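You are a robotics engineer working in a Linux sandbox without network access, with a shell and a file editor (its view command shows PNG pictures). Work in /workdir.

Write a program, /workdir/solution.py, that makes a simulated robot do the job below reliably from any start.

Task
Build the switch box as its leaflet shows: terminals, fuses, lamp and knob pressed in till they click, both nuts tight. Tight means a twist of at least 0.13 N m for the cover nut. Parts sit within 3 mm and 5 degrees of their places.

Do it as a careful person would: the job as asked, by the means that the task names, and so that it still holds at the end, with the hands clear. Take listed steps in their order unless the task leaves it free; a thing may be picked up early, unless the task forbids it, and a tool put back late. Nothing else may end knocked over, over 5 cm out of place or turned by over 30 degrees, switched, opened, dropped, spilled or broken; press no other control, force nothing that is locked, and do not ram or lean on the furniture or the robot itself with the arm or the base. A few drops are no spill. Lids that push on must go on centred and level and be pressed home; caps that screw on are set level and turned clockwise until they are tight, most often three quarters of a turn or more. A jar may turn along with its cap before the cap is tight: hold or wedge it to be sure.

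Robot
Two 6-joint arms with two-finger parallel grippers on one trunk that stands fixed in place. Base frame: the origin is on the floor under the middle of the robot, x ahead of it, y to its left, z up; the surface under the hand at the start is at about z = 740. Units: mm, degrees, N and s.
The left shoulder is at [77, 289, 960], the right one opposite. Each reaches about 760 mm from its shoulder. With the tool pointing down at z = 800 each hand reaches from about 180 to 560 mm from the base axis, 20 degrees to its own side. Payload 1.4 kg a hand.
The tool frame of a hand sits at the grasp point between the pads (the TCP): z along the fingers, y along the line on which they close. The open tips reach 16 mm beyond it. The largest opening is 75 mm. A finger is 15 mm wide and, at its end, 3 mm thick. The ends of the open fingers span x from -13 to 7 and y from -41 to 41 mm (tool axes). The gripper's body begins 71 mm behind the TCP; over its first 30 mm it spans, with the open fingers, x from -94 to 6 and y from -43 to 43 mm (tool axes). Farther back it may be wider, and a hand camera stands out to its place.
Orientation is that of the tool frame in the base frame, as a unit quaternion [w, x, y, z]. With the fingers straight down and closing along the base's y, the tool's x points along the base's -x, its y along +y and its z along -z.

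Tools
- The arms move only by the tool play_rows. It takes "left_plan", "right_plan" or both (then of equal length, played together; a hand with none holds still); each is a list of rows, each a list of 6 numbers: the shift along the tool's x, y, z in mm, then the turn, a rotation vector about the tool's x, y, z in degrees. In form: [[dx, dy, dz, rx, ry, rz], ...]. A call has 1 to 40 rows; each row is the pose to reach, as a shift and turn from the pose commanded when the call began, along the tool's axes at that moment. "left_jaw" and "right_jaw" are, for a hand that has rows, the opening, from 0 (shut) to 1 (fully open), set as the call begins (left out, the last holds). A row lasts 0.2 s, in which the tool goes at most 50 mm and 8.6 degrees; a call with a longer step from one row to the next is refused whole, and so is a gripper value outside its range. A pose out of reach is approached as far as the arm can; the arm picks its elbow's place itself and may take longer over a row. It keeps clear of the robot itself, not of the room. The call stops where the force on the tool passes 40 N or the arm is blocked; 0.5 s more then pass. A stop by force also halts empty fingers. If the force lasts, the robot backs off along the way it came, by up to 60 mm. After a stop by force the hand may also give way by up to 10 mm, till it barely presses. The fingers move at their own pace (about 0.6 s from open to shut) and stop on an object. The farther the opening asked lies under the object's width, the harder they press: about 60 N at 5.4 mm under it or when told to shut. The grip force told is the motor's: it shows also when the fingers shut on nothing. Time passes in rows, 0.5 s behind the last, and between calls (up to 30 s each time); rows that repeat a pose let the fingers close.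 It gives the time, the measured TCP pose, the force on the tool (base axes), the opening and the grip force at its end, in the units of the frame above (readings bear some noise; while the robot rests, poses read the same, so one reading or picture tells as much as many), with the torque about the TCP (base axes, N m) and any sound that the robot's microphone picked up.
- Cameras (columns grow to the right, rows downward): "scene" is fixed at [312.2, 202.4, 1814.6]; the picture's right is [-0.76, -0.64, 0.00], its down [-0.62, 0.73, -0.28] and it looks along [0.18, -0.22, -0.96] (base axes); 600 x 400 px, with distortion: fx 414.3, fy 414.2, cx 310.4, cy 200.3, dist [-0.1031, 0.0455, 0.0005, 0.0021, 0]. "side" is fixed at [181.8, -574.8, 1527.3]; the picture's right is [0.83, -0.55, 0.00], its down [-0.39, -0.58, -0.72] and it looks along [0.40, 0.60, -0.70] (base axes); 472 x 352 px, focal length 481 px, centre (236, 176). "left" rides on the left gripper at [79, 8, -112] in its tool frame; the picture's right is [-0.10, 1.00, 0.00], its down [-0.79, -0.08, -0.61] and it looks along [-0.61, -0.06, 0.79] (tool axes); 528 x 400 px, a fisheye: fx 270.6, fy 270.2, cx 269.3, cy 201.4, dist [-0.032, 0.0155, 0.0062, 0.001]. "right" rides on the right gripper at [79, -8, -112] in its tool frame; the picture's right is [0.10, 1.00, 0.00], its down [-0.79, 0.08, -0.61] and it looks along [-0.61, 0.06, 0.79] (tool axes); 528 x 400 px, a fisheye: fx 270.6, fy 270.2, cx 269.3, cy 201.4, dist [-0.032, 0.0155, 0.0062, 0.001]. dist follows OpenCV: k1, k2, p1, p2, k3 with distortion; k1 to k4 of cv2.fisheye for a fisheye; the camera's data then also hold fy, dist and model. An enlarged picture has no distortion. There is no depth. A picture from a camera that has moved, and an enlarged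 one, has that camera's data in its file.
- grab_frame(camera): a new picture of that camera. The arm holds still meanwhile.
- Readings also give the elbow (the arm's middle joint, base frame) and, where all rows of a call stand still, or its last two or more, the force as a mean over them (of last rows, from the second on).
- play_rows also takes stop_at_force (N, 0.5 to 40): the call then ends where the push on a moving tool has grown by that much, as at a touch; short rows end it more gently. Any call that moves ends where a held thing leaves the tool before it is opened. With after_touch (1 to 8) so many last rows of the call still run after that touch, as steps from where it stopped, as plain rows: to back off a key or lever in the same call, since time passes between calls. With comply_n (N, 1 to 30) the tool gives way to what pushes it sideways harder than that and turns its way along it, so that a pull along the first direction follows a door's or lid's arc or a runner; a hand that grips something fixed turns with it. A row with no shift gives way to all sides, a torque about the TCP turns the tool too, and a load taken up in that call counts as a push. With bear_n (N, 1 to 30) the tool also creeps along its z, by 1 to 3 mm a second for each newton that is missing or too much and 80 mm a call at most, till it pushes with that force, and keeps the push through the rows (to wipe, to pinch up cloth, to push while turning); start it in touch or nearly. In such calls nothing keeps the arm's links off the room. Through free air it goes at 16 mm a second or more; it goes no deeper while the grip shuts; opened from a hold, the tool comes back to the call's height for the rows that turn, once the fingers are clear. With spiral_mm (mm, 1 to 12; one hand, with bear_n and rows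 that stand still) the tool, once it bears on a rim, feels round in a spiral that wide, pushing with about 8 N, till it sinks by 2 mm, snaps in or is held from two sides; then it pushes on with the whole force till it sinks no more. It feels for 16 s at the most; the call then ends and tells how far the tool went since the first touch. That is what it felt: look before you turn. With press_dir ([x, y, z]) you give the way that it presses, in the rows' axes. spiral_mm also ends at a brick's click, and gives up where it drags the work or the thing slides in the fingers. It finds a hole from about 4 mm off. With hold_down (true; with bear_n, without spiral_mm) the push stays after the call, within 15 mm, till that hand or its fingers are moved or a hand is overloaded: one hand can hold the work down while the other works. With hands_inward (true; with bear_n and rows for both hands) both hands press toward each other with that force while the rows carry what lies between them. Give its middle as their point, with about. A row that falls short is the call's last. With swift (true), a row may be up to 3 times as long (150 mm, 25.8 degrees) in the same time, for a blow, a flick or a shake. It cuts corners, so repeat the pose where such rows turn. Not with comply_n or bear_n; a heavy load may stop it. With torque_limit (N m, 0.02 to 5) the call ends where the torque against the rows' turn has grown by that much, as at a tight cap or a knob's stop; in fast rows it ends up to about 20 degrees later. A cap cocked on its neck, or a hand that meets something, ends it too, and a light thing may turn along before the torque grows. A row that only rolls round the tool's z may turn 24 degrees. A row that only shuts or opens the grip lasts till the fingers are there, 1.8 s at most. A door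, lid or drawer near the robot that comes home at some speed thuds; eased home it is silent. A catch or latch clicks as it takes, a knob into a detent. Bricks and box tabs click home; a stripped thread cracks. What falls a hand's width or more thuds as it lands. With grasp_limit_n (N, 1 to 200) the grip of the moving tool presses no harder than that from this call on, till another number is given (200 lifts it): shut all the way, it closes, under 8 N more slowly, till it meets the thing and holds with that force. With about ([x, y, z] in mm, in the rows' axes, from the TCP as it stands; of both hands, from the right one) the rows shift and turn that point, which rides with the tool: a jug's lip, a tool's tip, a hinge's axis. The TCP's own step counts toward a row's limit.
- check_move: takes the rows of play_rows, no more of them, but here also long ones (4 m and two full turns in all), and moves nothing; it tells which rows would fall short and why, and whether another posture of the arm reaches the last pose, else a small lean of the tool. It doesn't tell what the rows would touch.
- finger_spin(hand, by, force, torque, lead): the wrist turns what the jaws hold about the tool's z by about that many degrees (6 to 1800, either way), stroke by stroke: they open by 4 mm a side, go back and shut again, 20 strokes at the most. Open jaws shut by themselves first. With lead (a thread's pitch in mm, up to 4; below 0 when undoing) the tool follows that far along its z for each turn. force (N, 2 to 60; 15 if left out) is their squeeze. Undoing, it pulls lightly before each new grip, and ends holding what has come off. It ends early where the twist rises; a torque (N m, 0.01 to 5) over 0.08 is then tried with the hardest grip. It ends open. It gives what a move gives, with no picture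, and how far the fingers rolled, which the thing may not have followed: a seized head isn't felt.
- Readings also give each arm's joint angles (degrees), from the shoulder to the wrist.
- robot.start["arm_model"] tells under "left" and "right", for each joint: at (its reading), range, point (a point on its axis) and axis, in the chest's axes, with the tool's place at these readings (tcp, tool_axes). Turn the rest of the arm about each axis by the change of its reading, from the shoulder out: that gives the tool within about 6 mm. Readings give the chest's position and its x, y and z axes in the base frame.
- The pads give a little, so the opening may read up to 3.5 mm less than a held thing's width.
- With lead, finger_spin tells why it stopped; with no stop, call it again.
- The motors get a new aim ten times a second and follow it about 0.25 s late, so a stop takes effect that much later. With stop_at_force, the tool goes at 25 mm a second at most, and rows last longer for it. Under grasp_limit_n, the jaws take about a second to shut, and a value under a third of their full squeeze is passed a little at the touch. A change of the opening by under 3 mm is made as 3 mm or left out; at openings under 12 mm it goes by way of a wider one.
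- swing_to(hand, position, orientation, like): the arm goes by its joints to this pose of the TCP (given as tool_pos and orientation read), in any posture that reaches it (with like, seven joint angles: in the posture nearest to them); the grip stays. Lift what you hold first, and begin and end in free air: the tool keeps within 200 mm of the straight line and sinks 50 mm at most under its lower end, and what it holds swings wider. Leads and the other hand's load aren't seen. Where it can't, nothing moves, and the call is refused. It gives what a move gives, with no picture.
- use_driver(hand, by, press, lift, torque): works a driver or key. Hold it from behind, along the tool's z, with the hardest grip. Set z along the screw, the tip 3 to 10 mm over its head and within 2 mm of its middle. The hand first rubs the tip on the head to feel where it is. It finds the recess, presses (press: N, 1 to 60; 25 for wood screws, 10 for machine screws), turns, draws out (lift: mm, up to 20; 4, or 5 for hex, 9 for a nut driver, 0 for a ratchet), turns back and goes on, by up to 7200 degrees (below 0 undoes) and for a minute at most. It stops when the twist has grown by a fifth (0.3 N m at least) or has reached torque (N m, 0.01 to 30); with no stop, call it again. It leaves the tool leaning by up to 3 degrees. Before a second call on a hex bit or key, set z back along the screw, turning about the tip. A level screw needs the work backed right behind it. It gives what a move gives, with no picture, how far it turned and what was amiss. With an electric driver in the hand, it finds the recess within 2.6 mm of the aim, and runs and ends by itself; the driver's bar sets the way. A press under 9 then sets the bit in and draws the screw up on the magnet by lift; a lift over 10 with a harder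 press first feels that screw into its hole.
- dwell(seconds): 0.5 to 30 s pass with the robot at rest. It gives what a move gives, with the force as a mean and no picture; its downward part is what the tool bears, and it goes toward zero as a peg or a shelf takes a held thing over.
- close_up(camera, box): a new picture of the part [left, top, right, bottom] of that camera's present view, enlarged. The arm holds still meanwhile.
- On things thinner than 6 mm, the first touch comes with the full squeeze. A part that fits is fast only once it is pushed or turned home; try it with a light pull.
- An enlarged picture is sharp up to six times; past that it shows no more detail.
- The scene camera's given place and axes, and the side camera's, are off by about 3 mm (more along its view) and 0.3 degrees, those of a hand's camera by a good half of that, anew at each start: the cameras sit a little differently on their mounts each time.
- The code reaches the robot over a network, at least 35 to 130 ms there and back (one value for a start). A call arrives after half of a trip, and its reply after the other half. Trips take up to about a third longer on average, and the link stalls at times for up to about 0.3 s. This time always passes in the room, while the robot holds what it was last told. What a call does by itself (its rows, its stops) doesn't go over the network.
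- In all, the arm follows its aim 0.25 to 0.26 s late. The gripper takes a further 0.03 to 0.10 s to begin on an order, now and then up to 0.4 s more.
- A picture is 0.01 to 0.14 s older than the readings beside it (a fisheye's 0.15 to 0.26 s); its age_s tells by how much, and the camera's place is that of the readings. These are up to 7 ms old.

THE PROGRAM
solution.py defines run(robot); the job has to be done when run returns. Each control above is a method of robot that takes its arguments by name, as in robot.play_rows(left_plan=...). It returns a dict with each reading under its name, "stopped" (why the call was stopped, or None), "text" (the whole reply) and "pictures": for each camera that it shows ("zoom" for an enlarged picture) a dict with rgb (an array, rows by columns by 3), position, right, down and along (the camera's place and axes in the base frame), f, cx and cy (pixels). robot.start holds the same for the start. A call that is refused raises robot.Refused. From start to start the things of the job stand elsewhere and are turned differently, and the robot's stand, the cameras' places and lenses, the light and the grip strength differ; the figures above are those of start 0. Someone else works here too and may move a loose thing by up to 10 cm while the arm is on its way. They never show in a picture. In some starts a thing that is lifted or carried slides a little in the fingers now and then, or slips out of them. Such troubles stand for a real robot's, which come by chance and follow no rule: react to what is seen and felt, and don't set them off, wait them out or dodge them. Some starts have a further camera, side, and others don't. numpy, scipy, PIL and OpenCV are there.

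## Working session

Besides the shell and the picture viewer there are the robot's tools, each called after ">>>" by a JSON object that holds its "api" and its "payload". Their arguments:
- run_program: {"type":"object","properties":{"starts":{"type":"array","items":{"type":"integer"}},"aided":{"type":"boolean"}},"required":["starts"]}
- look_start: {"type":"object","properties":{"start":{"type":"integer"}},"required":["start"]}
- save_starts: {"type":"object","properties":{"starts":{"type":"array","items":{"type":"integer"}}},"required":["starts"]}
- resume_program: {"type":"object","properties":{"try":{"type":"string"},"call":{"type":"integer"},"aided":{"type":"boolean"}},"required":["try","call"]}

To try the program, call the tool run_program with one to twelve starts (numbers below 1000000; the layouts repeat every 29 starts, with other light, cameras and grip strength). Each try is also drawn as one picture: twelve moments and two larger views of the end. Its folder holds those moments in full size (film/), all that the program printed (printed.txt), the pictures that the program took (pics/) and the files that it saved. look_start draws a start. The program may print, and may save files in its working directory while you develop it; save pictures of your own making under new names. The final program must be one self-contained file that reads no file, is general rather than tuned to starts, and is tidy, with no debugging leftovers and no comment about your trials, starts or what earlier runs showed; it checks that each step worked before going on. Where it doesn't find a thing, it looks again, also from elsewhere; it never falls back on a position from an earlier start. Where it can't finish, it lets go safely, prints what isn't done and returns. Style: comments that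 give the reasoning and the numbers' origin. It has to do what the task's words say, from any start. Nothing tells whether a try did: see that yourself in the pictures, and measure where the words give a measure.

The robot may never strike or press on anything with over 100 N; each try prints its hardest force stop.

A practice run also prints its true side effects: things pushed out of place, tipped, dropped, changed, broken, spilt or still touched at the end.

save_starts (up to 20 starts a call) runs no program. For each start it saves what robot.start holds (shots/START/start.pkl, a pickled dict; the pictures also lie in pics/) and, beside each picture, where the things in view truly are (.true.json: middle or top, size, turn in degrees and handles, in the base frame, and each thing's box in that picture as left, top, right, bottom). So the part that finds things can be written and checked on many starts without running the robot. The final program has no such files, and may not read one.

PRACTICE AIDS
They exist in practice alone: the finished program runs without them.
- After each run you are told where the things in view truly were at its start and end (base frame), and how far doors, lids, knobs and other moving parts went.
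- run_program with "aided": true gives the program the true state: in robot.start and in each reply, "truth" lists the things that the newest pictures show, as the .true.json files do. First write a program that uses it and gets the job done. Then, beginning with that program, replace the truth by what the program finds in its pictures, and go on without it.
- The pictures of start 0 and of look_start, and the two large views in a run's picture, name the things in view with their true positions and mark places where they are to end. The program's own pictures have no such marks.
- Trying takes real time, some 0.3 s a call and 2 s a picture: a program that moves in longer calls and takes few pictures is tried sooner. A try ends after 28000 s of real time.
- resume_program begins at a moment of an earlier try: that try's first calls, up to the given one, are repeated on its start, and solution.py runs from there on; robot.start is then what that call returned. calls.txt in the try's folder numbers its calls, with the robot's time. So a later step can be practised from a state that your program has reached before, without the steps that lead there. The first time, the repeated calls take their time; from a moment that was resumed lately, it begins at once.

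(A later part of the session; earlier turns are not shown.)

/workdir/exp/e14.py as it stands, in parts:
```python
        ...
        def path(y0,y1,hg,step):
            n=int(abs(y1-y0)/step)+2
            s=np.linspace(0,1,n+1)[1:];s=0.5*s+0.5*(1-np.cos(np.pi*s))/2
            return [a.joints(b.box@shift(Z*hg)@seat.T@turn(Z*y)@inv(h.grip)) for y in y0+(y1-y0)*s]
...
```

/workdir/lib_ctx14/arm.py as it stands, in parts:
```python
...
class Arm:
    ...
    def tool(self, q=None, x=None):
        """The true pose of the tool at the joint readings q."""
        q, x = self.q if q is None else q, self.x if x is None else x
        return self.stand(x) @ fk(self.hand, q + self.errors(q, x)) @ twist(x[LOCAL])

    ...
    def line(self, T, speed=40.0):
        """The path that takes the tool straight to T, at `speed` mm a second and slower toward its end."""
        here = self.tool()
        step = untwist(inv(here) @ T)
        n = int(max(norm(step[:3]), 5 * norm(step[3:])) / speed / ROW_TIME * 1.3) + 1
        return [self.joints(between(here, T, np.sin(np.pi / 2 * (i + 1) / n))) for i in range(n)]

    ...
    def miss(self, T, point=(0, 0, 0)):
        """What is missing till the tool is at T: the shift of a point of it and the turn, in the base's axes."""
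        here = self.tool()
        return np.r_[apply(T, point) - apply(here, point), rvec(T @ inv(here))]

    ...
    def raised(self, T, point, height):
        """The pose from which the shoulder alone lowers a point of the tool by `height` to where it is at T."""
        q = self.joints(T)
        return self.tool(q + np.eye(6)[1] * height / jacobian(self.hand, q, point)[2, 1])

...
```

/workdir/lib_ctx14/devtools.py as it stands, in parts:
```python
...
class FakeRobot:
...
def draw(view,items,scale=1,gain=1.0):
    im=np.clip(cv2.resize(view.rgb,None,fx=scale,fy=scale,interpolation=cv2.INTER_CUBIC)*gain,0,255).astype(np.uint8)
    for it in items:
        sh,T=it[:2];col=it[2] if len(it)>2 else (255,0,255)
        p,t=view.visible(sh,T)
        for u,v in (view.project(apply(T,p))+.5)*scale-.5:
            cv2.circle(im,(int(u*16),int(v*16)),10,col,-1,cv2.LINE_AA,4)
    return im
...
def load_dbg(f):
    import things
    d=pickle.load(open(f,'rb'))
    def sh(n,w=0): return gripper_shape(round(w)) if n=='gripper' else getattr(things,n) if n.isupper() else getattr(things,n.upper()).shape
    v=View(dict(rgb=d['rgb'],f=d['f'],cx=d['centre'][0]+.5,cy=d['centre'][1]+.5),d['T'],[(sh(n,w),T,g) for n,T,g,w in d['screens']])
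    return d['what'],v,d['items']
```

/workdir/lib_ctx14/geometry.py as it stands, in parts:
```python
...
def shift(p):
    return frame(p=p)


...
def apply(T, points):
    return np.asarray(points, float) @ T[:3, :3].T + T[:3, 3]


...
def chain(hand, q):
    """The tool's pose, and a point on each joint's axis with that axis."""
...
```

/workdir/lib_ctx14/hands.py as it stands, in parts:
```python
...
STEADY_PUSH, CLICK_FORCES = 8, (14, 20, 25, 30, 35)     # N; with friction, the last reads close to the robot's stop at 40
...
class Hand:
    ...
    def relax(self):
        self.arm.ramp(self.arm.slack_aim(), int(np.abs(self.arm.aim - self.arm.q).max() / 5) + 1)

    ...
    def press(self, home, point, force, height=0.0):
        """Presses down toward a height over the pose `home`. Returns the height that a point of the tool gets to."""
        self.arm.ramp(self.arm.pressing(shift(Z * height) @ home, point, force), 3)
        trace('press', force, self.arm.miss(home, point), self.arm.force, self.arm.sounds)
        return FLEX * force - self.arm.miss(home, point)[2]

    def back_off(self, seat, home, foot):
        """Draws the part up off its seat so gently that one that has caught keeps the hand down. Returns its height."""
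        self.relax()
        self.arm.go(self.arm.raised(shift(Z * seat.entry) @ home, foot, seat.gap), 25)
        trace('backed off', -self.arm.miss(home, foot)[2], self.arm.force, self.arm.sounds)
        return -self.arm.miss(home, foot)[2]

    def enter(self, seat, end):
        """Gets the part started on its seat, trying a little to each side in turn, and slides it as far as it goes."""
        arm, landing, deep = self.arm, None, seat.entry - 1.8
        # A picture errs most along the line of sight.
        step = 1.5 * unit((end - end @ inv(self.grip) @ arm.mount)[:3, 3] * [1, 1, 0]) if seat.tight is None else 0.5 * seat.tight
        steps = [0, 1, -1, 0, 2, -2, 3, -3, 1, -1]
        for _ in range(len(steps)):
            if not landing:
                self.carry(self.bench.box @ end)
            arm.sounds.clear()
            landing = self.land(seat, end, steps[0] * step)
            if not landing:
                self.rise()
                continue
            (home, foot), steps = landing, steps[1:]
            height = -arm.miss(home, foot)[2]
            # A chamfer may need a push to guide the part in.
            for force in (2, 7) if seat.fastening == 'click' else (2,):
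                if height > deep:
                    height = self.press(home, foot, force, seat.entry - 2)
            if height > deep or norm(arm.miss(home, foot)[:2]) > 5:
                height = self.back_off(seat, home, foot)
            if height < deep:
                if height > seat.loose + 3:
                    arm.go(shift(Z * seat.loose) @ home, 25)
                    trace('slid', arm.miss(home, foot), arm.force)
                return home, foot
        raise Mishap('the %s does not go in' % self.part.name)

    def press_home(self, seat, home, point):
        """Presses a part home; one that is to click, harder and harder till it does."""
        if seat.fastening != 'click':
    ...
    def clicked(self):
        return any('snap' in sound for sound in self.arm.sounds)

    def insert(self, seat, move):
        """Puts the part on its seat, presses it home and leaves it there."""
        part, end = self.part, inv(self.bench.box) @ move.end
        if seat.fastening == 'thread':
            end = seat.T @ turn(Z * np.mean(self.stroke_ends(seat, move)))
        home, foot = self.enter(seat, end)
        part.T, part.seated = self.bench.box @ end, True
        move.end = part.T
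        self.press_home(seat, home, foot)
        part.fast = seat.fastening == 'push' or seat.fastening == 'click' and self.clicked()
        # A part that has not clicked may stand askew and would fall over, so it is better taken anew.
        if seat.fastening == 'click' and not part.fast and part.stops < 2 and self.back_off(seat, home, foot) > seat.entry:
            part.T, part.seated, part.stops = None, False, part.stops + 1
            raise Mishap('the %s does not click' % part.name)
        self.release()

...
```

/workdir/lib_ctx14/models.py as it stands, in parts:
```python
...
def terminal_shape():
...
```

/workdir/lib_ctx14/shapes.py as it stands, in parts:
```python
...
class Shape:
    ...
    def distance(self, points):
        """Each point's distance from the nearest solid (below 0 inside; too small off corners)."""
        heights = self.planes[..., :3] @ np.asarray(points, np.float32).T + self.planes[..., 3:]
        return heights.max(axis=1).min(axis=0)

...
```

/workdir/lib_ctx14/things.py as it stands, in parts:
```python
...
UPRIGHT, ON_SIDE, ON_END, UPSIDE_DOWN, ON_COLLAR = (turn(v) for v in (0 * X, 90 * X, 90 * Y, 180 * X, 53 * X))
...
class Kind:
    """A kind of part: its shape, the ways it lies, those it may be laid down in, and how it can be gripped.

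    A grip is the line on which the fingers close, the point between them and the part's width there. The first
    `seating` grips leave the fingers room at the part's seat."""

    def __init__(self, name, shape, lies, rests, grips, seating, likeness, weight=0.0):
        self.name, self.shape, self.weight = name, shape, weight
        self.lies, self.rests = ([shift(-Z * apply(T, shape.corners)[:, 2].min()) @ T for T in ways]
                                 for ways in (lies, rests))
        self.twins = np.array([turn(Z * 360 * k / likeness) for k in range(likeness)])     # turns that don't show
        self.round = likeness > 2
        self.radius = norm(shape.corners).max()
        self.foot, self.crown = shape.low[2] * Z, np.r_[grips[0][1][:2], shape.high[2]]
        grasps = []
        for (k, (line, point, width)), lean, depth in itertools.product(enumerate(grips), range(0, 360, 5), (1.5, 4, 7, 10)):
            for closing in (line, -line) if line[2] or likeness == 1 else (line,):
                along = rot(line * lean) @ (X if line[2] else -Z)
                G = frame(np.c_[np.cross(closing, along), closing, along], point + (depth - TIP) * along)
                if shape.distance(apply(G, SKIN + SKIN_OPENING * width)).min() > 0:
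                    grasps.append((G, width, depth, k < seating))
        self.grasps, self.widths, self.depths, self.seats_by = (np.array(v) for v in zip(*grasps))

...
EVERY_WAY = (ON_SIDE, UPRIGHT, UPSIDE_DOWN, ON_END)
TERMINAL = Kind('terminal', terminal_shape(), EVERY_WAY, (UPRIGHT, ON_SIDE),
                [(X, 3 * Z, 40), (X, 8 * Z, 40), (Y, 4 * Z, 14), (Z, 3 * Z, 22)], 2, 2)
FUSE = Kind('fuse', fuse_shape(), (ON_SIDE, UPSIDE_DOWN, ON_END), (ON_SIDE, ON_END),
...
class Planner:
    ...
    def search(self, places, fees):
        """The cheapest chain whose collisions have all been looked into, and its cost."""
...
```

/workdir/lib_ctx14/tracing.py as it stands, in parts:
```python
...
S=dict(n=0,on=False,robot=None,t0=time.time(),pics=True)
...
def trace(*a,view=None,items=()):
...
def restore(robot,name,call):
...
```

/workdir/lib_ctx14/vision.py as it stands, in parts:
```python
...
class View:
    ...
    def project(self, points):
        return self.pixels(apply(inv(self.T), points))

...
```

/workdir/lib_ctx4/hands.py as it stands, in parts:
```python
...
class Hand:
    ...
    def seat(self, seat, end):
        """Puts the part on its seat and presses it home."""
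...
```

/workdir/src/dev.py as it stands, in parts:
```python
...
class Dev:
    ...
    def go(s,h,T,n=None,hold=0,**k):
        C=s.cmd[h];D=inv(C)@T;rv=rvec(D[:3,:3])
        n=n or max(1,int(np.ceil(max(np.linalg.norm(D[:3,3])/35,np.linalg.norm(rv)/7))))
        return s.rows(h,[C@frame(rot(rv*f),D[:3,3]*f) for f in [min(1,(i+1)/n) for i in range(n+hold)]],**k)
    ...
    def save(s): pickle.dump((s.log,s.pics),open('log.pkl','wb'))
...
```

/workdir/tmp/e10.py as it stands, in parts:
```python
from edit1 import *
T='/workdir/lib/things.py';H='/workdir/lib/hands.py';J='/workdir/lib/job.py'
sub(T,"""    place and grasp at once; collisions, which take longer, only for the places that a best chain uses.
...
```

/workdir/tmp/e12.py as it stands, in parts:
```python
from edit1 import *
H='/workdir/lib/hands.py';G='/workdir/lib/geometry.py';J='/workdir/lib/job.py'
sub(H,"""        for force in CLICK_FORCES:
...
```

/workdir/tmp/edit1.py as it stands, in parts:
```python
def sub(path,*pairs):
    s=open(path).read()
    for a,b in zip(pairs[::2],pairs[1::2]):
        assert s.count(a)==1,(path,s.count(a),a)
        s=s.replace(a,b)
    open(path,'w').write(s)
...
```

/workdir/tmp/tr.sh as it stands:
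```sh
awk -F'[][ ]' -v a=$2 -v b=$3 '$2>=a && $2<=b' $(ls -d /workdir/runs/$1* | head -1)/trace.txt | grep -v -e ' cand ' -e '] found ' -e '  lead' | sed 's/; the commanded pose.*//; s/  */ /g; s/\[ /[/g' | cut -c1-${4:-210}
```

View /workdir/tmp/m.png

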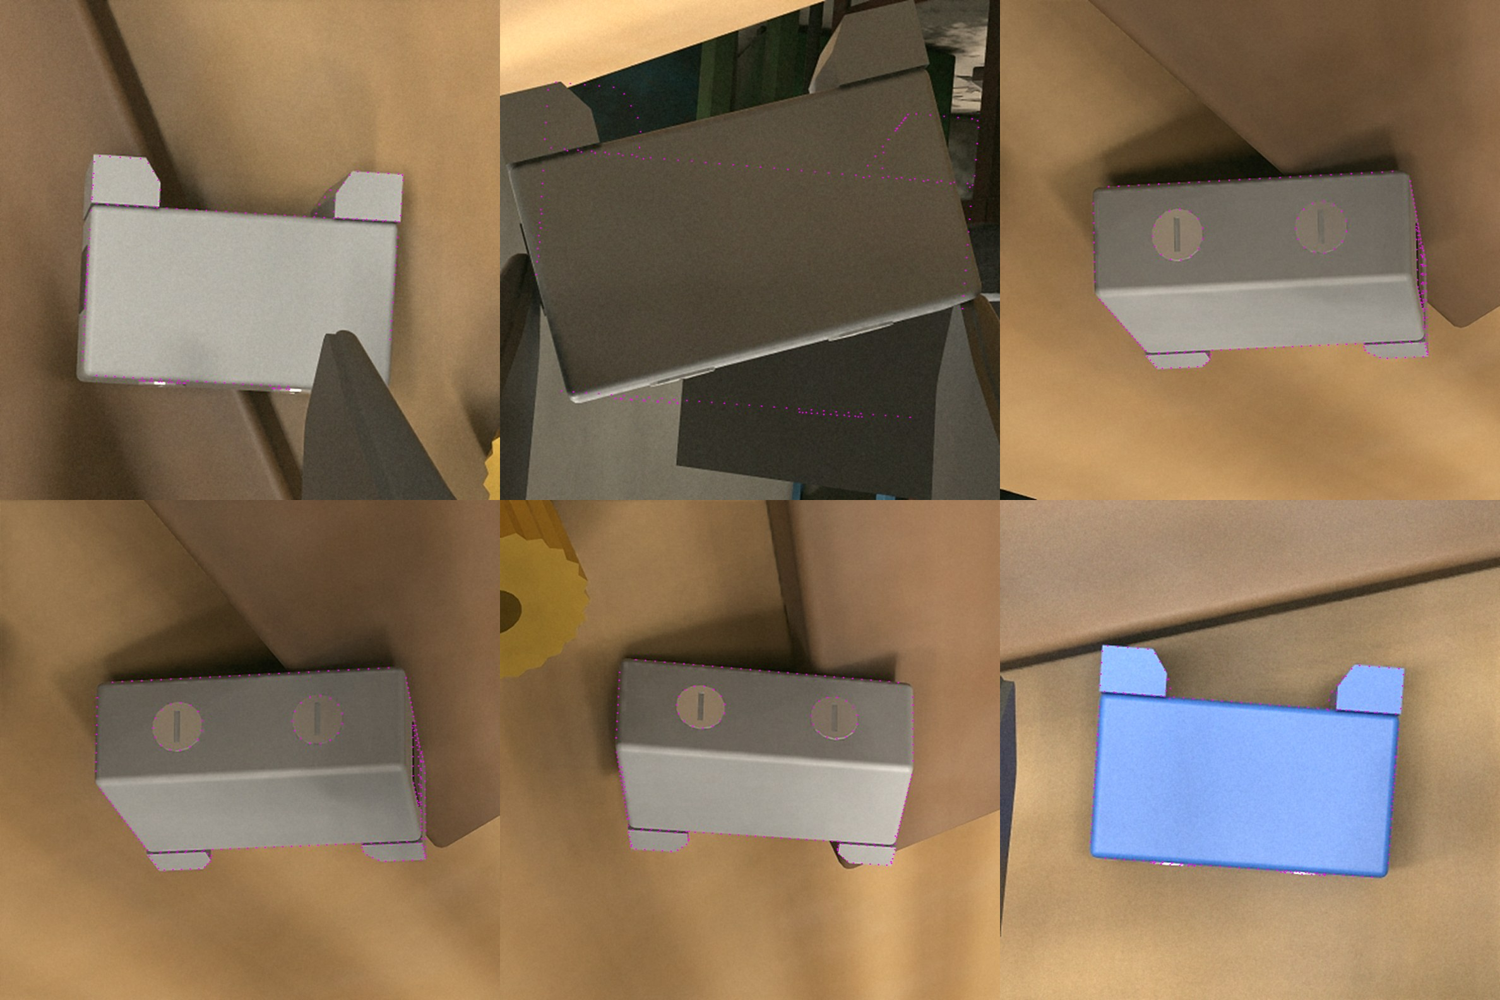

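```bash
cd /workdir && python3 - <<'E'
import sys;sys.path.insert(0,'lib')
from devtools import *
w,v,items=load_dbg('runs/044_start131/dbg/037.pkl')
print(items[-1])
box=items[-1][1]
im=draw(v,[(GROUND,box,(0,255,0)),(TERMINAL.shape,items[2][1])],1.0,1.2)
print(im.shape)
uv=v.project(items[2][1][:3,3]).astype(int)
c=im[max(uv[1]-250,0):uv[1]+250,max(uv[0]-250,0):uv[0]+250]
Image.fromarray(cv2.resize(c,None,fx=2,fy=2)).save('tmp/m.png')
E
```

```text
('BOX', array([[  1.  ,   0.  ,  -0.  , 522.55],
       [ -0.  ,   1.  ,   0.  ,  23.55],
       [  0.  ,  -0.  ,   1.  , 752.  ],
       [  0.  ,   0.  ,   0.  ,   1.  ]]))
(880, 1620, 3)
```

View /workdir/tmp/m.png

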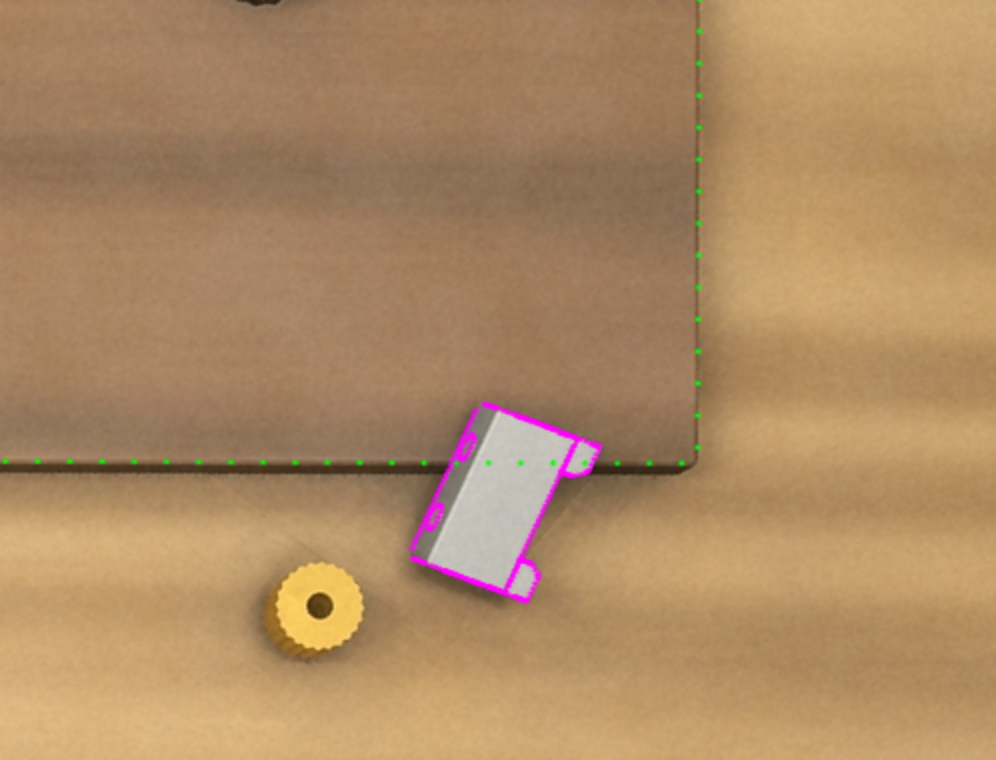

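```bash
cd /workdir && bash tmp/tr.sh 044_start131 186 193 190 | cut -c1-200; ls runs/044_start131/film | head -20; cat lib/geometry.py | sed -n 95,182p
```

```text
[186 541s] play l 10 [-58.19 57.76 63.8 17.71 -23.1 -51.1 ] [-0.5 1.59 -1.41 -0.85 -0.7 -0.63] [-3.2 7. 0.4] 46.90 
[187 542s] refit grey terminal 232 0.79 0.67 [351.22 -254.95 754.43] [-0.11 1.29 -0.28] [0.59 -2.82 0.76] [57.64 58.38 57.28 57.36 -11.83 -3.72 -13.75 -0.72] #38
[188 544s] play l 9 [-59.37 59.99 67.37 10.38 -20.29 -52.1 ] [-0.6 1.54 0.24 -0.26 0.72 -0.31] [1.4 -1.5 2.5] 46.90 
[188 544s] settle 0 [-1.26 -0.95 -0.77 0.22 0.04 0.01] 
[189 544s] play l 3 [-59.27 60.31 67.33 10.42 -20.89 -52.4 ] [-0.1 1.18 -0.06 -0.12 -0.65 -0.36] [-0.4 1.1 1.1] 46.90 
[189 544s] trim [0. 0.31 0. 0. -0.55 -0.22] [0.11 0.33 -0.04 0.04 -0.6 -0.29] 
[189 544s] settle 1 [-0.13 -0.41 0.01 0.16 -0.1 0.28] 
[190 548s] play l 9 [-59.45 61.89 67.39 8.29 -20.39 -52. ] [-0.47 2.39 0.62 -1.2 0.84 0.43] [-1.9 4.5 5.2] 46.90 
[190 548s] settle 0 [0.02 -1. -5.68 0.24 0.03 0.06] 
[191 551s] play l 3 [-59.38 61.93 67.3 8.29 -20.59 -52. ] [-0.07 2.36 -0.01 -1.12 -0.75 -0.02] [-3.7 6.9 4.3] 46.90 
[191 551s] trim [0. 1.21 0. -0.6 -0.25 0. ] [0.07 0.05 -0.09 -0. -0.2 0. ] 
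[191 551s] settle 1 [0.2 -0.8 -5.69 0.27 0. 0.1 ] 
[192 553s] play l 3 [-59.36 61.98 67.25 8.27 -20.69 -52.01] [-0.02 2.34 -0.05 -1.02 -0.71 -0.01] [-4.1 6.6 4.8] 46.90 
[192 553s] trim [0. 1.19 0. -0.53 -0.1 0. ] [0.02 0.05 -0.05 -0.03 -0.09 -0. ] 
[192 553s] settle 2 [0.25 -0.67 -5.59 0.29 -0.01 0.12] 
[192 553s] at grasp [-1.29 1.66 -11.19 0.72 -0.02 0.31] 
[192 553s] TROUBLE grey terminal the fingers meet something at the grey terminal 
[193 555s] play l 2 [-59.29 61.91 67.11 8.41 -20.7 -52. ] [-0.06 -0.12 0.04 -0.22 -0.06 -0.03] [-1.8 3.9 1.2] 46.90 
00_0s.png
01_60s.png
02_116s.png
03_192s.png
04_274s.png
05_383s.png
06_502s.png
07_689s.png
08_901s.png
09_1112s.png
10_1301s.png
11_1480s.png
TCP = np.array([44.0, 0.0, 166.3])             # from the wrist's middle, in the tool's axes
CAMERA = np.array([79.0, 0.0, -112.0])         # from the TCP, give or take 8 mm to the side
DOWN = np.diag([-1.0, 1.0, -1.0])              # the tool's axes with the fingers straight down
# The arm model's ranges, cut to the room ahead. The arm is straight at an elbow of 14 and stops following at 27.
JOINT_LOW = np.array([-100, -60, 27, -88, -88, -118.0])
JOINT_HIGH = np.array([100, 110, 158, 88, 88, 118.0])


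def chain(hand, q):
    """The tool's pose, and a point on each joint's axis with that axis."""
    R = rot(Z * q[0])
    points, axes = [BASE[hand]], [Z]
    for link, bend in ((X * SHOULDER_OUT, q[1]), (Z * UPPER_ARM, q[2] - 90), (FOREARM, q[3] - 90)):
        points.append(points[-1] + R @ link)
        axes.append(R[:, 1])
        R = R @ rot(Y * bend)
    points += [points[-1] - R[:, 2] * WRIST] * 2
    axes.append(R[:, 0])
    R = R @ rot(X * q[4])
    axes.append(R[:, 2])
    R = R @ rot(Z * q[5]) @ DOWN
    return frame(R, points[-1] + R @ TCP), np.array(points), np.array(axes)


def fk(hand, q):
    return chain(hand, q)[0]


def jacobian(hand, q, point=(0, 0, 0)):
    """Shift of a point of the tool and turn of the tool, in the base's axes, for a degree of each joint."""
    T, points, axes = chain(hand, q)
    return np.vstack([np.radians(np.cross(axes, apply(T, point) - points)).T, axes.T])


def ik(hand, T):
    """The joints for one tool pose or an array of them. Out of reach, the elbow comes out straight."""
    R = T[..., :3, :3]
    wrist = T[..., :3, 3] - R @ TCP - BASE[hand]
    azimuth = np.arctan2(wrist[..., 1], wrist[..., 0])
    c, s = np.cos(azimuth)[..., None], np.sin(azimuth)[..., None]
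    R = R @ DOWN
    out, across = c * R[..., 0, :] + s * R[..., 1, :], c * R[..., 1, :] - s * R[..., 0, :]
    pitch = np.arctan2(out[..., 2], R[..., 2, 2])
    x = norm(wrist[..., :2]) - SHOULDER_OUT + WRIST * np.sin(pitch)
    z = wrist[..., 2] + WRIST * np.cos(pitch)
    fore = norm(FOREARM)
    bend = np.arccos(np.clip((x * x + z * z - UPPER_ARM ** 2 - fore ** 2) / (2 * UPPER_ARM * fore), -1, 1))
    shoulder = np.arctan2(x, z) - np.arctan2(fore * np.sin(bend), UPPER_ARM + fore * np.cos(bend))
    elbow = bend + np.arctan2(FOREARM[2], FOREARM[0])
    yaw, roll = np.arcsin(np.clip(-across[..., 2], -1, 1)), np.arctan2(across[..., 0], across[..., 1])
    return np.degrees(np.stack([azimuth, shoulder, elbow, np.pi + pitch - shoulder - elbow, yaw, roll], axis=-1))


def joint_room(q):
    """How far the nearest joint is from its limit. Near straight, the elbow's degrees are worth less."""
    return np.minimum((q - JOINT_LOW) * [1, 1, 0.3, 1, 1, 1], JOINT_HIGH - q).min(axis=-1)


def trunk_room(T):
    """How far the camera and the wrist keep from the trunk, in about the degrees that it takes them to get there.

    The robot holds the camera at an x of 200 and the wrist at 185; the readings may be 10 mm off."""
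    camera, wrist = (T[..., 0, :] @ np.r_[point, 1] for point in (CAMERA, -TCP))
    return np.minimum(camera - 210, wrist - 195) / 4


def pointing(p, yaw=0.0, lean=0.0):
    """A tool pose: fingers down, then leaning away from the robot and turned about the vertical."""
    return frame(rot(Z * yaw) @ rot(-Y * lean) @ DOWN, p)


def weight_torques(hand, q):
    """Rough torques (N m) of the links' weights on the joints; only their pattern matters."""
    T, points, axes = chain(hand, q)
    masses = np.array([0, 1.2, 1.0, 0.45, 0.4, 0.7])
    middles = np.vstack([(points[:5] + points[1:]) / 2, points[5] + T[:3, 2] * 75])
    return np.array([np.cross(masses[j:] @ (middles[j:] - points[j]), -Z * 9.81e-3) @ axes[j] for j in range(6)])


def adjoint(T):
    """Takes a twist in the frame T into the frame that T is given in."""
    R = T[:3, :3]
    return np.block([[R, np.radians(np.cross(T[:3, 3], R.T)).T], [np.zeros((3, 3)), R]])


def spread_in(T, deviations):
    """The covariance, in a part's frame, of a twist with these deviations in the frame T (given in the part's)."""
    return adjoint(T) @ np.diag(np.square(deviations)) @ adjoint(T).T
```

```bash
cd /workdir && cat > tmp/near1.py <<'E'
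import sys;sys.path.insert(0,'/workdir/lib')
from devtools import *
import things
# near1.py RUN dbgid(refit picture) ckpt side q... opening : nearest gripper points to things at the joints q
import tracing,job
class R:
    start=FakeRobot(2).start
    class Refused(Exception): pass
j=tracing.restore(R,sys.argv[1],int(sys.argv[3]));tracing.S['on']=False
b=j.bench;arm=[a for a in j.hands if a.hand[0]==sys.argv[4]][0]
w,v,items=load_dbg(f'/workdir/runs/{sys.argv[1]}/dbg/{int(sys.argv[2]):03d}.pkl')
q=np.array([float(x) for x in sys.argv[5:11]]);op=float(sys.argv[11])
T=arm.tool(q);pts=apply(T,SKIN+SKIN_OPENING*op)
print('tool',T[:3,3],T[:3,2],T[:3,0])
for name,sh,TT in [('ground',GROUND,b.board),('box',BOX,b.box),('fix',FIXTURES,b.board),('it',getattr(things,items[0][0].upper()).shape,items[0][1])]+[(p.name,p.kind.shape,p.T) for p in b.parts if p.T is not None]:
    d=sh.distance(apply(inv(TT),pts))
    if d.min()<25: print(name,round(float(d.min()),1),SKIN[d.argmin()],pts[d.argmin()])
print(chain(arm.hand,q)[1])
E
python3 tmp/near1.py 044_start131 38 150 l -59.45 61.89 67.39 8.29 -20.39 -52. 46.9;python3 tmp/near1.py 044_start134 25 105 r 68.83 37.38 122.47 11.09 -36.6 96.7 54.1
```

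```text
tool [ 349.81 -243.73  774.35] [ 0.01 -0.73 -0.68] [ 0.49  0.6  -0.63]
ground 9.6 [ 6.5 -3.  16. ] [ 330.22 -242.85  749.59]
it 1.4 [ 6.5 -0.4 10. ] [ 332.39 -239.32  754.65]
grey terminal 2.2 [ 6.5  0.4 10. ] [ 373.92 -254.93  772.19]
cable grommet 23.7 [  98.     10.   -116.33] [ 405.03 -103.27  795.79]
cover nut 7.7 [ 6.5 -6.4 -5. ] [ 326.95 -226.42  762.7 ]
[[  60.    300.    960.  ]
 [  70.17  282.78  960.  ]
 [ 188.53   82.24 1084.39]
 [ 304.23 -113.79  975.72]
 [ 329.61 -156.79  921.1 ]
 [ 329.61 -156.79  921.1 ]]
tool [327.69 -32.96 770.38] [ 0.56 -0.17 -0.81] [ 0.78 -0.22  0.58]
ground 10.3 [ 6.5 -3.  16. ] [350.08  -8.23 761.  ]
it 6.2 [ 6.5  0.4 16. ] [334.   -63.43 761.27]
blue terminal 5.0 [ 1.7  0.4 16. ] [330.25 -62.36 758.48]
[[  60.   -300.    960.  ]
 [  67.22 -281.35  960.  ]
 [ 125.1  -131.89 1169.78]
 [ 175.92   -0.66  960.45]
 [ 180.13   10.2   887.37]
 [ 180.13   10.2   887.37]]
```

```bash
cd /workdir && python3 - <<'E'
import glob,re
n=0
for r in sorted(glob.glob('runs/03[4-9]_*')+glob.glob('runs/04*')):
    try: L=open(r+'/trace.txt').read().splitlines()
    except: continue
    for l in L:
        m=re.search(r'\] grip (\w+ \w+) (\S+) (\d+) (\S+) (\S+) \[(.*)\]',l)
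        if m:
            n+=1
            v=[float(x) for x in m[6].split()]
            if max(abs(v[0]),abs(v[2]))>3 or abs(v[4])>6 or float(m[4])<.5: print(r[5:],re.sub(' +',' ',l)[:130])
print(n)
E
grep -h -i -e 'dropped' -e slip -e 'moved by' runs/04*/printed.txt | head
```

```text
035_start68 [82 215s] grip green terminal 39.00 154 0.83 1.67 [ 3.5 -0.09 1.16 -0.25 0.37 0.24] #20
035_start68 [277 707s] grip fuse carrier 41.00 154 0.66 1.28 [-0.17 -0.19 0.17 0.21 6.24 -0.02] #57
035_start68 [374 951s] grip fuse carrier 41.00 99 0.88 1.29 [ 0.98 0.05 -3.17 -0.01 0.73 0.21] #71
035_start68 [446 1150s] grip fuse carrier 41.00 92 0.91 1.56 [ 0.17 0.16 -3.59 0.03 -0.78 -0.06] #85
035_start68 [632 1624s] grip cover nut 20.50 85 0.47 0.33 [-0.29 -0.12 0.44 -0.02 -0.74 0. ] #130
036_start42 [409 1060s] grip cover nut 20.90 92 0.47 0.48 [-1.84 -0.02 -0.75 0.01 -0.27 -0. ] #92
036_start42 [413 1068s] grip cover nut 20.90 92 0.48 0.03 [-0.01 0.02 0.06 -0. -0.26 -0. ] #95
036_start46 [564 1564s] grip cover nut 20.20 126 0.45 0.80 [-0.27 -0.16 0.26 -0.39 -1.09 0.01] #115
037_start45 [468 1414s] grip cover nut 20.70 86 0.47 0.68 [ 0.47 0.08 -0.08 -0.19 -1.15 0.03] #93
037_start45 [472 1424s] grip cover nut 20.70 86 0.45 0.16 [-0.03 0.07 0.05 -0.06 -0.56 0.01] #96
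037_start45 [479 1447s] grip cover nut 20.70 86 0.45 0.15 [-0.19 -0.02 0.25 -0.15 -0.51 0.02] #98
037_start50 [104 342s] grip blue terminal 38.70 123 0.66 2.08 [-2.56 0.15 3.25 -0.09 -0.38 -0.12] #24
037_start50 [149 479s] grip blue terminal 39.00 119 0.76 0.44 [ 0.58 0.18 -1.28 -0.03 -31.53 0.17] #34
037_start53 [138 423s] grip grey terminal 38.90 120 0.76 7.35 [-4.29 0.19 6.66 -0.03 17.15 -0.17] #33
037_start55 [254 726s] grip fuse carrier 17.00 0 0.00 0.00 [ 0. -0. 0. -0. 0. 0.] #58
037_start55 [420 1144s] grip cover nut 20.60 91 0.46 0.24 [-0.7 -0.03 0.62 -0.33 -0.24 0.06] #97
037_start55 [424 1151s] grip cover nut 20.60 91 0.48 0.21 [-0.1 -0.09 0.2 -0.39 -0.19 0.07] #100
037_start55 [683 2302s] grip pilot lamp 16.20 149 0.45 6.77 [ 0.12 -0.04 -0.52 -2.19 0.99 1.23] #140
037_start62 [355 939s] grip grey terminal 38.60 120 0.77 6.72 [-3.93 0.12 6.58 0.11 12.2 -0.05] #51
037_start62 [566 1520s] grip cover nut 20.40 85 0.49 0.36 [-0.19 0.01 0.04 -0.32 -0.75 0.05] #105
037_start62 [847 2732s] grip pilot lamp 15.70 65 0.72 1.86 [-2.45 0.1 2.56 -0.12 6.08 -0.04] #149
041_start62 [180 457s] grip grey terminal 38.60 120 0.76 5.99 [-4. 0.19 5.97 0.14 11.94 -0.02] #41
041_start62 [252 629s] grip fuse carrier 17.10 62 0.71 1.20 [-0.46 0.01 -3.11 0.14 0.05 0.28] #57
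041_start62 [439 1072s] grip cover nut 20.20 83 0.49 0.49 [ 0.13 0.11 -0.37 0.12 -0.95 -0.02] #105
041_start62 [443 1079s] grip cover nut 20.20 83 0.49 0.50 [ 0.13 -0.09 0.01 -0.25 -0.96 0.04] #108
041_start62 [449 1095s] grip cover nut 20.20 83 0.49 0.07 [-0.2 -0.08 0.33 -0.13 -0.16 0.02] #110
041_start67 [56 123s] grip green terminal 38.90 167 0.77 1.31 [ 1.13 -0.11 -3.02 0.3 0.05 0.16] #15
043_start116 [67 246s] grip green terminal 39.10 0 0.00 0.00 [ 0. -0. 0. -0. 0. 0.] #20
043_start116 [173 566s] grip grey terminal 39.10 123 0.55 2.39 [-2.88 0.1 3.41 -0.05 -0.52 -0.09] #41
043_start118 [161 500s] grip grey terminal 38.90 122 0.79 2.20 [-1.06 0.05 4.15 -0.15 11.67 -0.23] #35
043_start118 [317 932s] grip grey terminal 38.90 117 0.72 7.89 [ -6.38 -0.2 5.02 -0.05 -16.13 0.12] #63
043_start119 [133 427s] grip grey terminal 39.20 123 0.51 2.16 [-2.76 0.11 3.32 -0.07 -0.16 -0.16] #31
043_start119 [335 973s] grip cover panel 59.60 330 0.91 4.82 [ 2.93 0.1 5.54 -0.06 -6.11 0.17] #78
043_start124 [169 542s] grip grey terminal 38.70 120 0.77 7.81 [-5.36 0. 6.36 -0.01 12.19 -0.01] #37
043_start127 [368 1006s] grip cover nut 20.70 87 0.43 0.28 [-0.19 -0.09 -1.09 -0.2 0.41 0.02] #86
043_start127 [372 1012s] grip cover nut 20.70 87 0.47 0.10 [ 0.41 0.04 -0.6 -0.05 0.27 0. ] #89
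043_start128 [186 568s] grip grey terminal 39.20 68 0.69 2.32 [ 1.75 -0.24 2.54 -0.59 14.28 0.43] #42
043_start128 [189 578s] grip grey terminal 39.20 181 0.69 1.73 [ -1.3 0.21 -2.55 0.03 -12.91 -0.63] #43
043_start128 [195 589s] grip grey terminal 39.20 35 0.72 1.94 [ 2.91 -0.21 2.53 -0.12 28.25 -0.13] #47
043_start128 [753 2213s] grip cover nut 20.40 84 0.45 0.20 [-0.89 -0.07 -0.24 -0.27 -0.13 0.04] #157
043_start130 [369 1099s] grip cover nut 20.50 85 0.44 0.19 [ 0.34 -0.16 0.35 -0.2 -0.21 0.05] #86
043_start130 [373 1106s] grip cover nut 20.50 85 0.46 0.16 [-0.22 -0.03 0.39 -0.22 -0.43 0.04] #89
043_start130 [596 2123s] grip pilot lamp 15.20 151 0.48 1.40 [-0.99 -0.11 1.57 -0.65 0.93 0.4 ] #124
044_start131 [161 458s] grip grey terminal 40.70 160 0.13 0.32 [ 0.76 -0.04 -0.18 0.12 -0.66 -0.2 ] #36
973
```

```bash
cd /workdir && python3 - <<'E'
import sys;sys.path.insert(0,'tmp')
from edit1 import *
sub('lib/things.py',
"""TERMINAL = Kind('terminal', terminal_shape(), EVERY_WAY, (UPRIGHT, ON_SIDE),
                [(X, 3 * Z, 40), (X, 8 * Z, 40), (Y, 4 * Z, 14), (Z, 3 * Z, 22)], 2, 2)""",
"""# Leaning fingers keep off the next terminal on the rail only if they grip high and off the middle.
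TERMINAL = Kind('terminal', terminal_shape(), EVERY_WAY, (UPRIGHT, ON_SIDE),
                [(X, y * Y + z * Z, 40) for y, z in ((0, 3), (0, 8), (4, 10), (-4, 10))] + [(Y, 4 * Z, 14), (Z, 3 * Z, 22)], 4, 2)""")
E
python3 tmp/opt1.py 044_start118 171 16; grep -n "depths" lib/*.py
```

```text
grey terminal [535.61 -86.07 752.  ]
0.67 r w40 d1.5 z10 CD40 dir[-0.    0.64 -0.77] reach 0.21 room 6.7 crowd 0.45 gap 1.9 at [6.5 0.4 1. ] box [-4.45 40.34 34.76]
0.70 r w40 d1.5 z10 CD35 dir[-0.    0.57 -0.82] reach 0.39 room 4.6 crowd 0.31 gap 2.4 at [ 6.5 -2.6  4. ] box [38.55 42.65 33.47]
0.74 r w40 d4.0 z10 CD40 dir[-0.    0.64 -0.77] reach 0.22 room 6.7 crowd 0.52 gap 1.7 at [ 6.5 -0.4  1. ] box [36.35 41.95 32.85]
0.76 r w40 d7.0 z10 CD40 dir[-0.    0.64 -0.77] reach 0.22 room 6.6 crowd 0.53 gap 1.6 at [ 6.5 -0.4 -2. ] box [36.35 41.95 32.85]
0.77 r w40 d10.0 z10 CD40 dir[-0.    0.64 -0.77] reach 0.22 room 6.6 crowd 0.55 gap 1.6 at [ 6.5 -0.4 -5. ] box [36.35 41.95 32.85]
0.79 r w40 d4.0 z10 CD35 dir[-0.    0.57 -0.82] reach 0.39 room 4.5 crowd 0.40 gap 2.1 at [ 6.5 -0.4  1. ] box [36.35 42.37 33.88]
0.81 r w40 d7.0 z10 CD35 dir[-0.    0.57 -0.82] reach 0.40 room 4.5 crowd 0.41 gap 2.0 at [ 6.5 -0.4 -2. ] box [36.35 42.37 33.88]
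0.83 r w40 d10.0 z10 CD35 dir[-0.    0.57 -0.82] reach 0.41 room 4.4 crowd 0.42 gap 2.0 at [ 6.5 -0.4 -5. ] box [36.35 42.37 33.88]
0.86 r w40 d7.0 z10 CD45 dir[-0.    0.71 -0.71] reach 0.18 room 8.3 crowd 0.67 gap 0.9 at [ 6.5  0.4 -5. ] box [-4.45 39.5  33.9 ]
0.94 r w40 d4.0 z10 CD45 dir[-0.    0.71 -0.71] reach 0.18 room 8.4 crowd 0.76 gap 1.0 at [ 6.5  0.4 -2. ] box [-4.45 39.5  33.9 ]
1.06 r w40 d1.5 z10 CD45 dir[-0.    0.71 -0.71] reach 0.18 room 8.4 crowd 0.88 gap 0.7 at [6.5 0.4 1. ] box [-4.45 39.86 33.55]
1.09 r w40 d1.5 z10 CD30 dir[-0.    0.5  -0.87] reach 0.88 room 1.5 crowd 0.21 gap 2.9 at [ 6.5 -2.6  4. ] box [38.55 43.12 34.44]
4.25 r w40 d1.5 z10 BD25 dir[-0.    0.42 -0.91] reach 0.10 room 7.2 crowd 4.15 gap 0.0 at [-15.62   0.4    4.  ] box [36.35 35.4  31.51]
4.32 r w40 d1.5 z10 BD20 dir[-0.    0.34 -0.94] reach 0.20 room 5.6 crowd 4.12 gap 0.1 at [-13.09   0.4    7.  ] box [36.35 39.13 31.17]
4.32 r w40 d1.5 z8 CD40 dir[-0.    0.64 -0.77] reach 0.20 room 7.0 crowd 4.12 gap 0.1 at [ 6.5 -0.4  1. ] box [36.35 36.34 32.76]
4.32 r w40 d4.0 z8 CD40 dir[-0.    0.64 -0.77] reach 0.20 room 7.0 crowd 4.12 gap 0.1 at [ 6.5 -0.4  1. ] box [36.35 37.95 30.85]
lib/devtools.py:39:    return f"{m.arm.hand[0]} w{m.width:.0f} d{m.part.kind.depths[m.index]} {tl(m.start)}>{tl(m.end)} ({m.costs[0]:.1f},{m.costs[1]:.1f})"+('' if m.last else f"@{e[0,3]:.0f},{e[1,3]:.0f},{e[2,3]:.0f}")
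lib/things.py:32:        self.grasps, self.widths, self.depths, self.seats_by = (np.array(v) for v in zip(*grasps))
lib/things.py:289:        fees = np.tile(1 + 0.25 * shortfall(kind.depths, 9, 0), (len(self.arms), 1))
```

```bash
cd /workdir && python3 - <<'E'
import sys;sys.path.insert(0,'tmp')
from edit1 import *
sub('lib/things.py',
"""                [(X, y * Y + z * Z, 40) for y, z in ((0, 3), (0, 8), (4, 10), (-4, 10))] + [(Y, 4 * Z, 14), (Z, 3 * Z, 22)], 4, 2)""",
"""                [(X, 3 * Z, 40), (X, 8 * Z, 40), (X, 10 * Z - 4 * Y, 40, *range(-55, -15, 5)), (Y, 4 * Z, 14), (Z, 3 * Z, 22)], 3, 2)""",
"""    A grip is the line on which the fingers close, the point between them and the part's width there. The first
    `seating` grips leave the fingers room at the part's seat.\"\"\"""",
"""    A grip is the line on which the fingers close, the point between them, the part's width there and, if not all will
    do, the fingers' leans round that line. The first `seating` grips leave the fingers room at the part's seat.\"\"\"""",
"""        for (k, (line, point, width)), lean, depth in itertools.product(enumerate(grips), range(0, 360, 5), (1.5, 4, 7, 10)):
            for closing in (line, -line) if line[2] or likeness == 1 else (line,):
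""",
"""        for k, (line, point, width, *leans) in enumerate(grips):
            closings = (line, -line) if line[2] or likeness == 1 else (line,)
            for lean, depth, closing in itertools.product(leans or range(0, 360, 5), (1.5, 4, 7, 10), closings):
""")
E
python3 tmp/opt1.py 044_start118 171 4; cat tmp/p2_c13.txt | head -60
```

```text
grey terminal [535.61 -86.07 752.  ]
0.67 r w40 d1.5 z10 CD40 dir[-0.    0.64 -0.77] reach 0.21 room 6.7 crowd 0.45 gap 1.9 at [6.5 0.4 1. ] box [-4.45 40.34 34.76]
0.70 r w40 d1.5 z10 CD35 dir[-0.    0.57 -0.82] reach 0.39 room 4.6 crowd 0.31 gap 2.4 at [ 6.5 -2.6  4. ] box [38.55 42.65 33.47]
0.74 r w40 d4.0 z10 CD40 dir[-0.    0.64 -0.77] reach 0.22 room 6.7 crowd 0.52 gap 1.7 at [ 6.5 -0.4  1. ] box [36.35 41.95 32.85]
0.76 r w40 d7.0 z10 CD40 dir[-0.    0.64 -0.77] reach 0.22 room 6.6 crowd 0.53 gap 1.6 at [ 6.5 -0.4 -2. ] box [36.35 41.95 32.85]
0 moves 18 18s
1 moves 18 24s
2 moves 20 20s 
   green te 2.4s r w40 d1.5 CD50>BD40 (1.0,0.0)@-91,110,14 | r w40 d7.0 BD10>BD10 (0.0,0.0)
3 moves 15 13s
4 moves 19 24s
5 moves 18 25s
6 moves 18 18s
7 moves 19 19s 
   cable gr 0.7s l w13 d1.5 CD40>CD40 (5.4,0.1)
8 moves 19 19s 
   blue ter 2.2s r w40 d1.5 CD45>BD45 (1.0,0.0)@-131,-69,14 | l w40 d1.5 CD40>CD40 (0.0,0.1) 
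   grey ter 2.0s r w40 d1.5 CD45>BD45 (1.1,0.0)@-131,-69,14 | l w40 d1.5 CD25>CD25 (0.0,0.4)
9 moves 20 25s 
  the grey terminal had to be shoved into the open
10 moves 21 24s 
   cover nu 1.5s l w21 d7.0 BD0>BD0 (0.0,0.0)@-130,190,11 | l w21 d1.5 BD35>CD55 (0.0,0.5) stroke 96
11 moves 17 18s
12 moves 19 25s
13 moves 19 25s 
  the grey terminal had to be shoved into the open
14 moves 19 18s
15 moves 17 17s
16 moves 19 32s 
  the grey terminal had to be shoved into the open 
   fuse car 0.9s r w42 d1.5 CD40>CD40 (1.0,0.0)@-130,-211,9 | r w42 d1.5 BD35>CD55 (0.0,1.5)
17 moves 23 23s
18 moves 19 18s
19 moves 19 14s
20 moves 21 32s
21 moves 18 19s
22 moves 16 13s 
   fuse car 1.5s r w42 d4.0 CD0>CD0 (0.0,0.0)@-130,-290,9 | r w42 d1.5 BD35>CD55 (0.0,1.5)
23 moves 18 20s 
   fuse car 1.1s r w18 d1.5 CD35>CD35 (0.0,0.0)@-130,-290,9 | r w42 d1.5 BD35>CD55 (0.0,1.7)
24 moves 19 18s
25 moves 21 23s 
   grey ter 3.9s r w40 d1.5 CD35>CD35 (0.1,0.1)@-130,50,7 | r w40 d1.5 BD35>CD55 (0.0,0.0)@-130,50,14 | r w40 d7.0 CD25>CD25 (0.0,1.5)
26 moves 18 18s 
   cover nu 1.4s r w21 d1.5 CD35>CD35 (0.0,0.5) stroke 96
27 moves 22 26s 
  the grey terminal had to be shoved into the open 
   fuse car 1.5s r w18 d1.5 CD35>CD35 (1.1,0.0)@-70,-169,9 | r w42 d1.5 CD50>BD40 (0.0,0.1)@35,-234,16 | r w18 d1.5 CD30>CD30 (0.0,0.3)
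28 moves 19 21s 
   grey ter 1.7s r w40 d1.5 CD45>BD45 (1.0,0.0)@-131,-50,14 | l w40 d1.5 CD25>CD25 (0.0,0.4)
```

```bash
cd /workdir && python3 - <<'E'
import sys;sys.path.insert(0,'tmp')
from edit1 import *
sub('lib/hands.py',
"""    def back_off(self, seat, home, foot):
        \"\"\"Draws the part up off its seat so gently that one that has caught keeps the hand down. Returns its height.\"\"\"
        self.relax()
        self.arm.go(self.arm.raised(shift(Z * seat.entry) @ home, foot, seat.gap), 25)
""",
"""    def back_off(self, seat, home, foot, more=0):
        \"\"\"Draws the part up off its seat so gently that one that has caught keeps the hand down. Returns its height.\"\"\"
        self.relax()
        self.arm.go(self.arm.raised(shift(Z * seat.entry) @ home, foot, seat.gap + more), 25)
""",
"""                    trace('slid', arm.miss(home, foot), arm.force)
                return home, foot
""",
"""                    trace('slid', arm.miss(home, foot), arm.force)
                # If a steady push does not take a part down to its catch, it stands beside its seat.
                if (seat.fastening != 'click' or self.press(home, foot, STEADY_PUSH) < seat.loose or self.clicked()
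                        or self.back_off(seat, home, foot) < deep):
                    return home, foot
""",
"""        # A part that has not clicked may stand askew and would fall over, so it is better taken anew.
        if seat.fastening == 'click' and not part.fast and part.stops < 2 and self.back_off(seat, home, foot) > seat.entry:
""",
"""        # A part that has not clicked may stand askew and would fall over, so it is better taken anew.
        # After the robot's own stops, the hand's aim may be several mm off.
        if seat.fastening == 'click' and not part.fast and part.stops < 2 and self.back_off(seat, home, foot, 8) > seat.entry:
""")
E
sed -i "1s#/workdir/lib#/workdir/snap#" exp/dev.py; rm -rf snap; cp -r lib snap; cp exp/dev.py solution.py; head -3 solution.py; python3 tmp/p2.py 2 25 12 -v | grep -e ter -e moves
```

```text
import sys;sys.path.insert(0,'/workdir/snap')
import job,hands,tracing,numpy as np
from tracing import *
2 moves 20 22s 
   blue ter 5.6s r w40 d4.0 CD0>CD0 (0.0,0.0)@-91,110,7 | r w40 d1.5 BD35>CD55 (0.0,0.0)@-50,-290,14 | r w40 d7.0 CD30>CD30 (0.0,0.4) 
   grey ter 3.9s r w40 d1.5 CD50>BD40 (0.2,0.0)@-90,-190,14 | r w40 d7.0 CD30>CD30 (0.0,0.5) 
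25 moves 21 26s 
   blue ter 7.5s r w40 d4.0 CD5>CD5 (0.1,0.0)@-130,-150,7 | r w40 d1.5 BD35>CD55 (0.0,0.0)@-130,50,14 | r w40 d7.0 CD30>CD30 (0.0,0.4) 
   grey ter 5.0s r w40 d1.5 CD35>CD35 (0.1,0.1)@-130,50,7 | r w40 d1.5 BD35>CD55 (0.0,0.0)@-130,50,14 | r w40 d7.0 CD30>CD30 (0.0,0.5) 
12 moves 19 29s 
   blue ter 9.8s r w22 d1.5 CD0>CD0 (0.0,0.0)@-130,-291,7 | r w40 d1.5 BD35>CD55 (0.0,0.0)@-130,-111,14 | r w40 d10.0 CD25>CD25 (0.0,0.4) 
   grey ter 6.2s r w40 d1.5 CD25>CD25 (0.0,0.0)@-130,-111,7 | r w40 d1.5 BD35>CD55 (0.0,0.0)@-130,-111,14 | r w40 d7.0 CD30>CD30 (0.0,0.5) 
```

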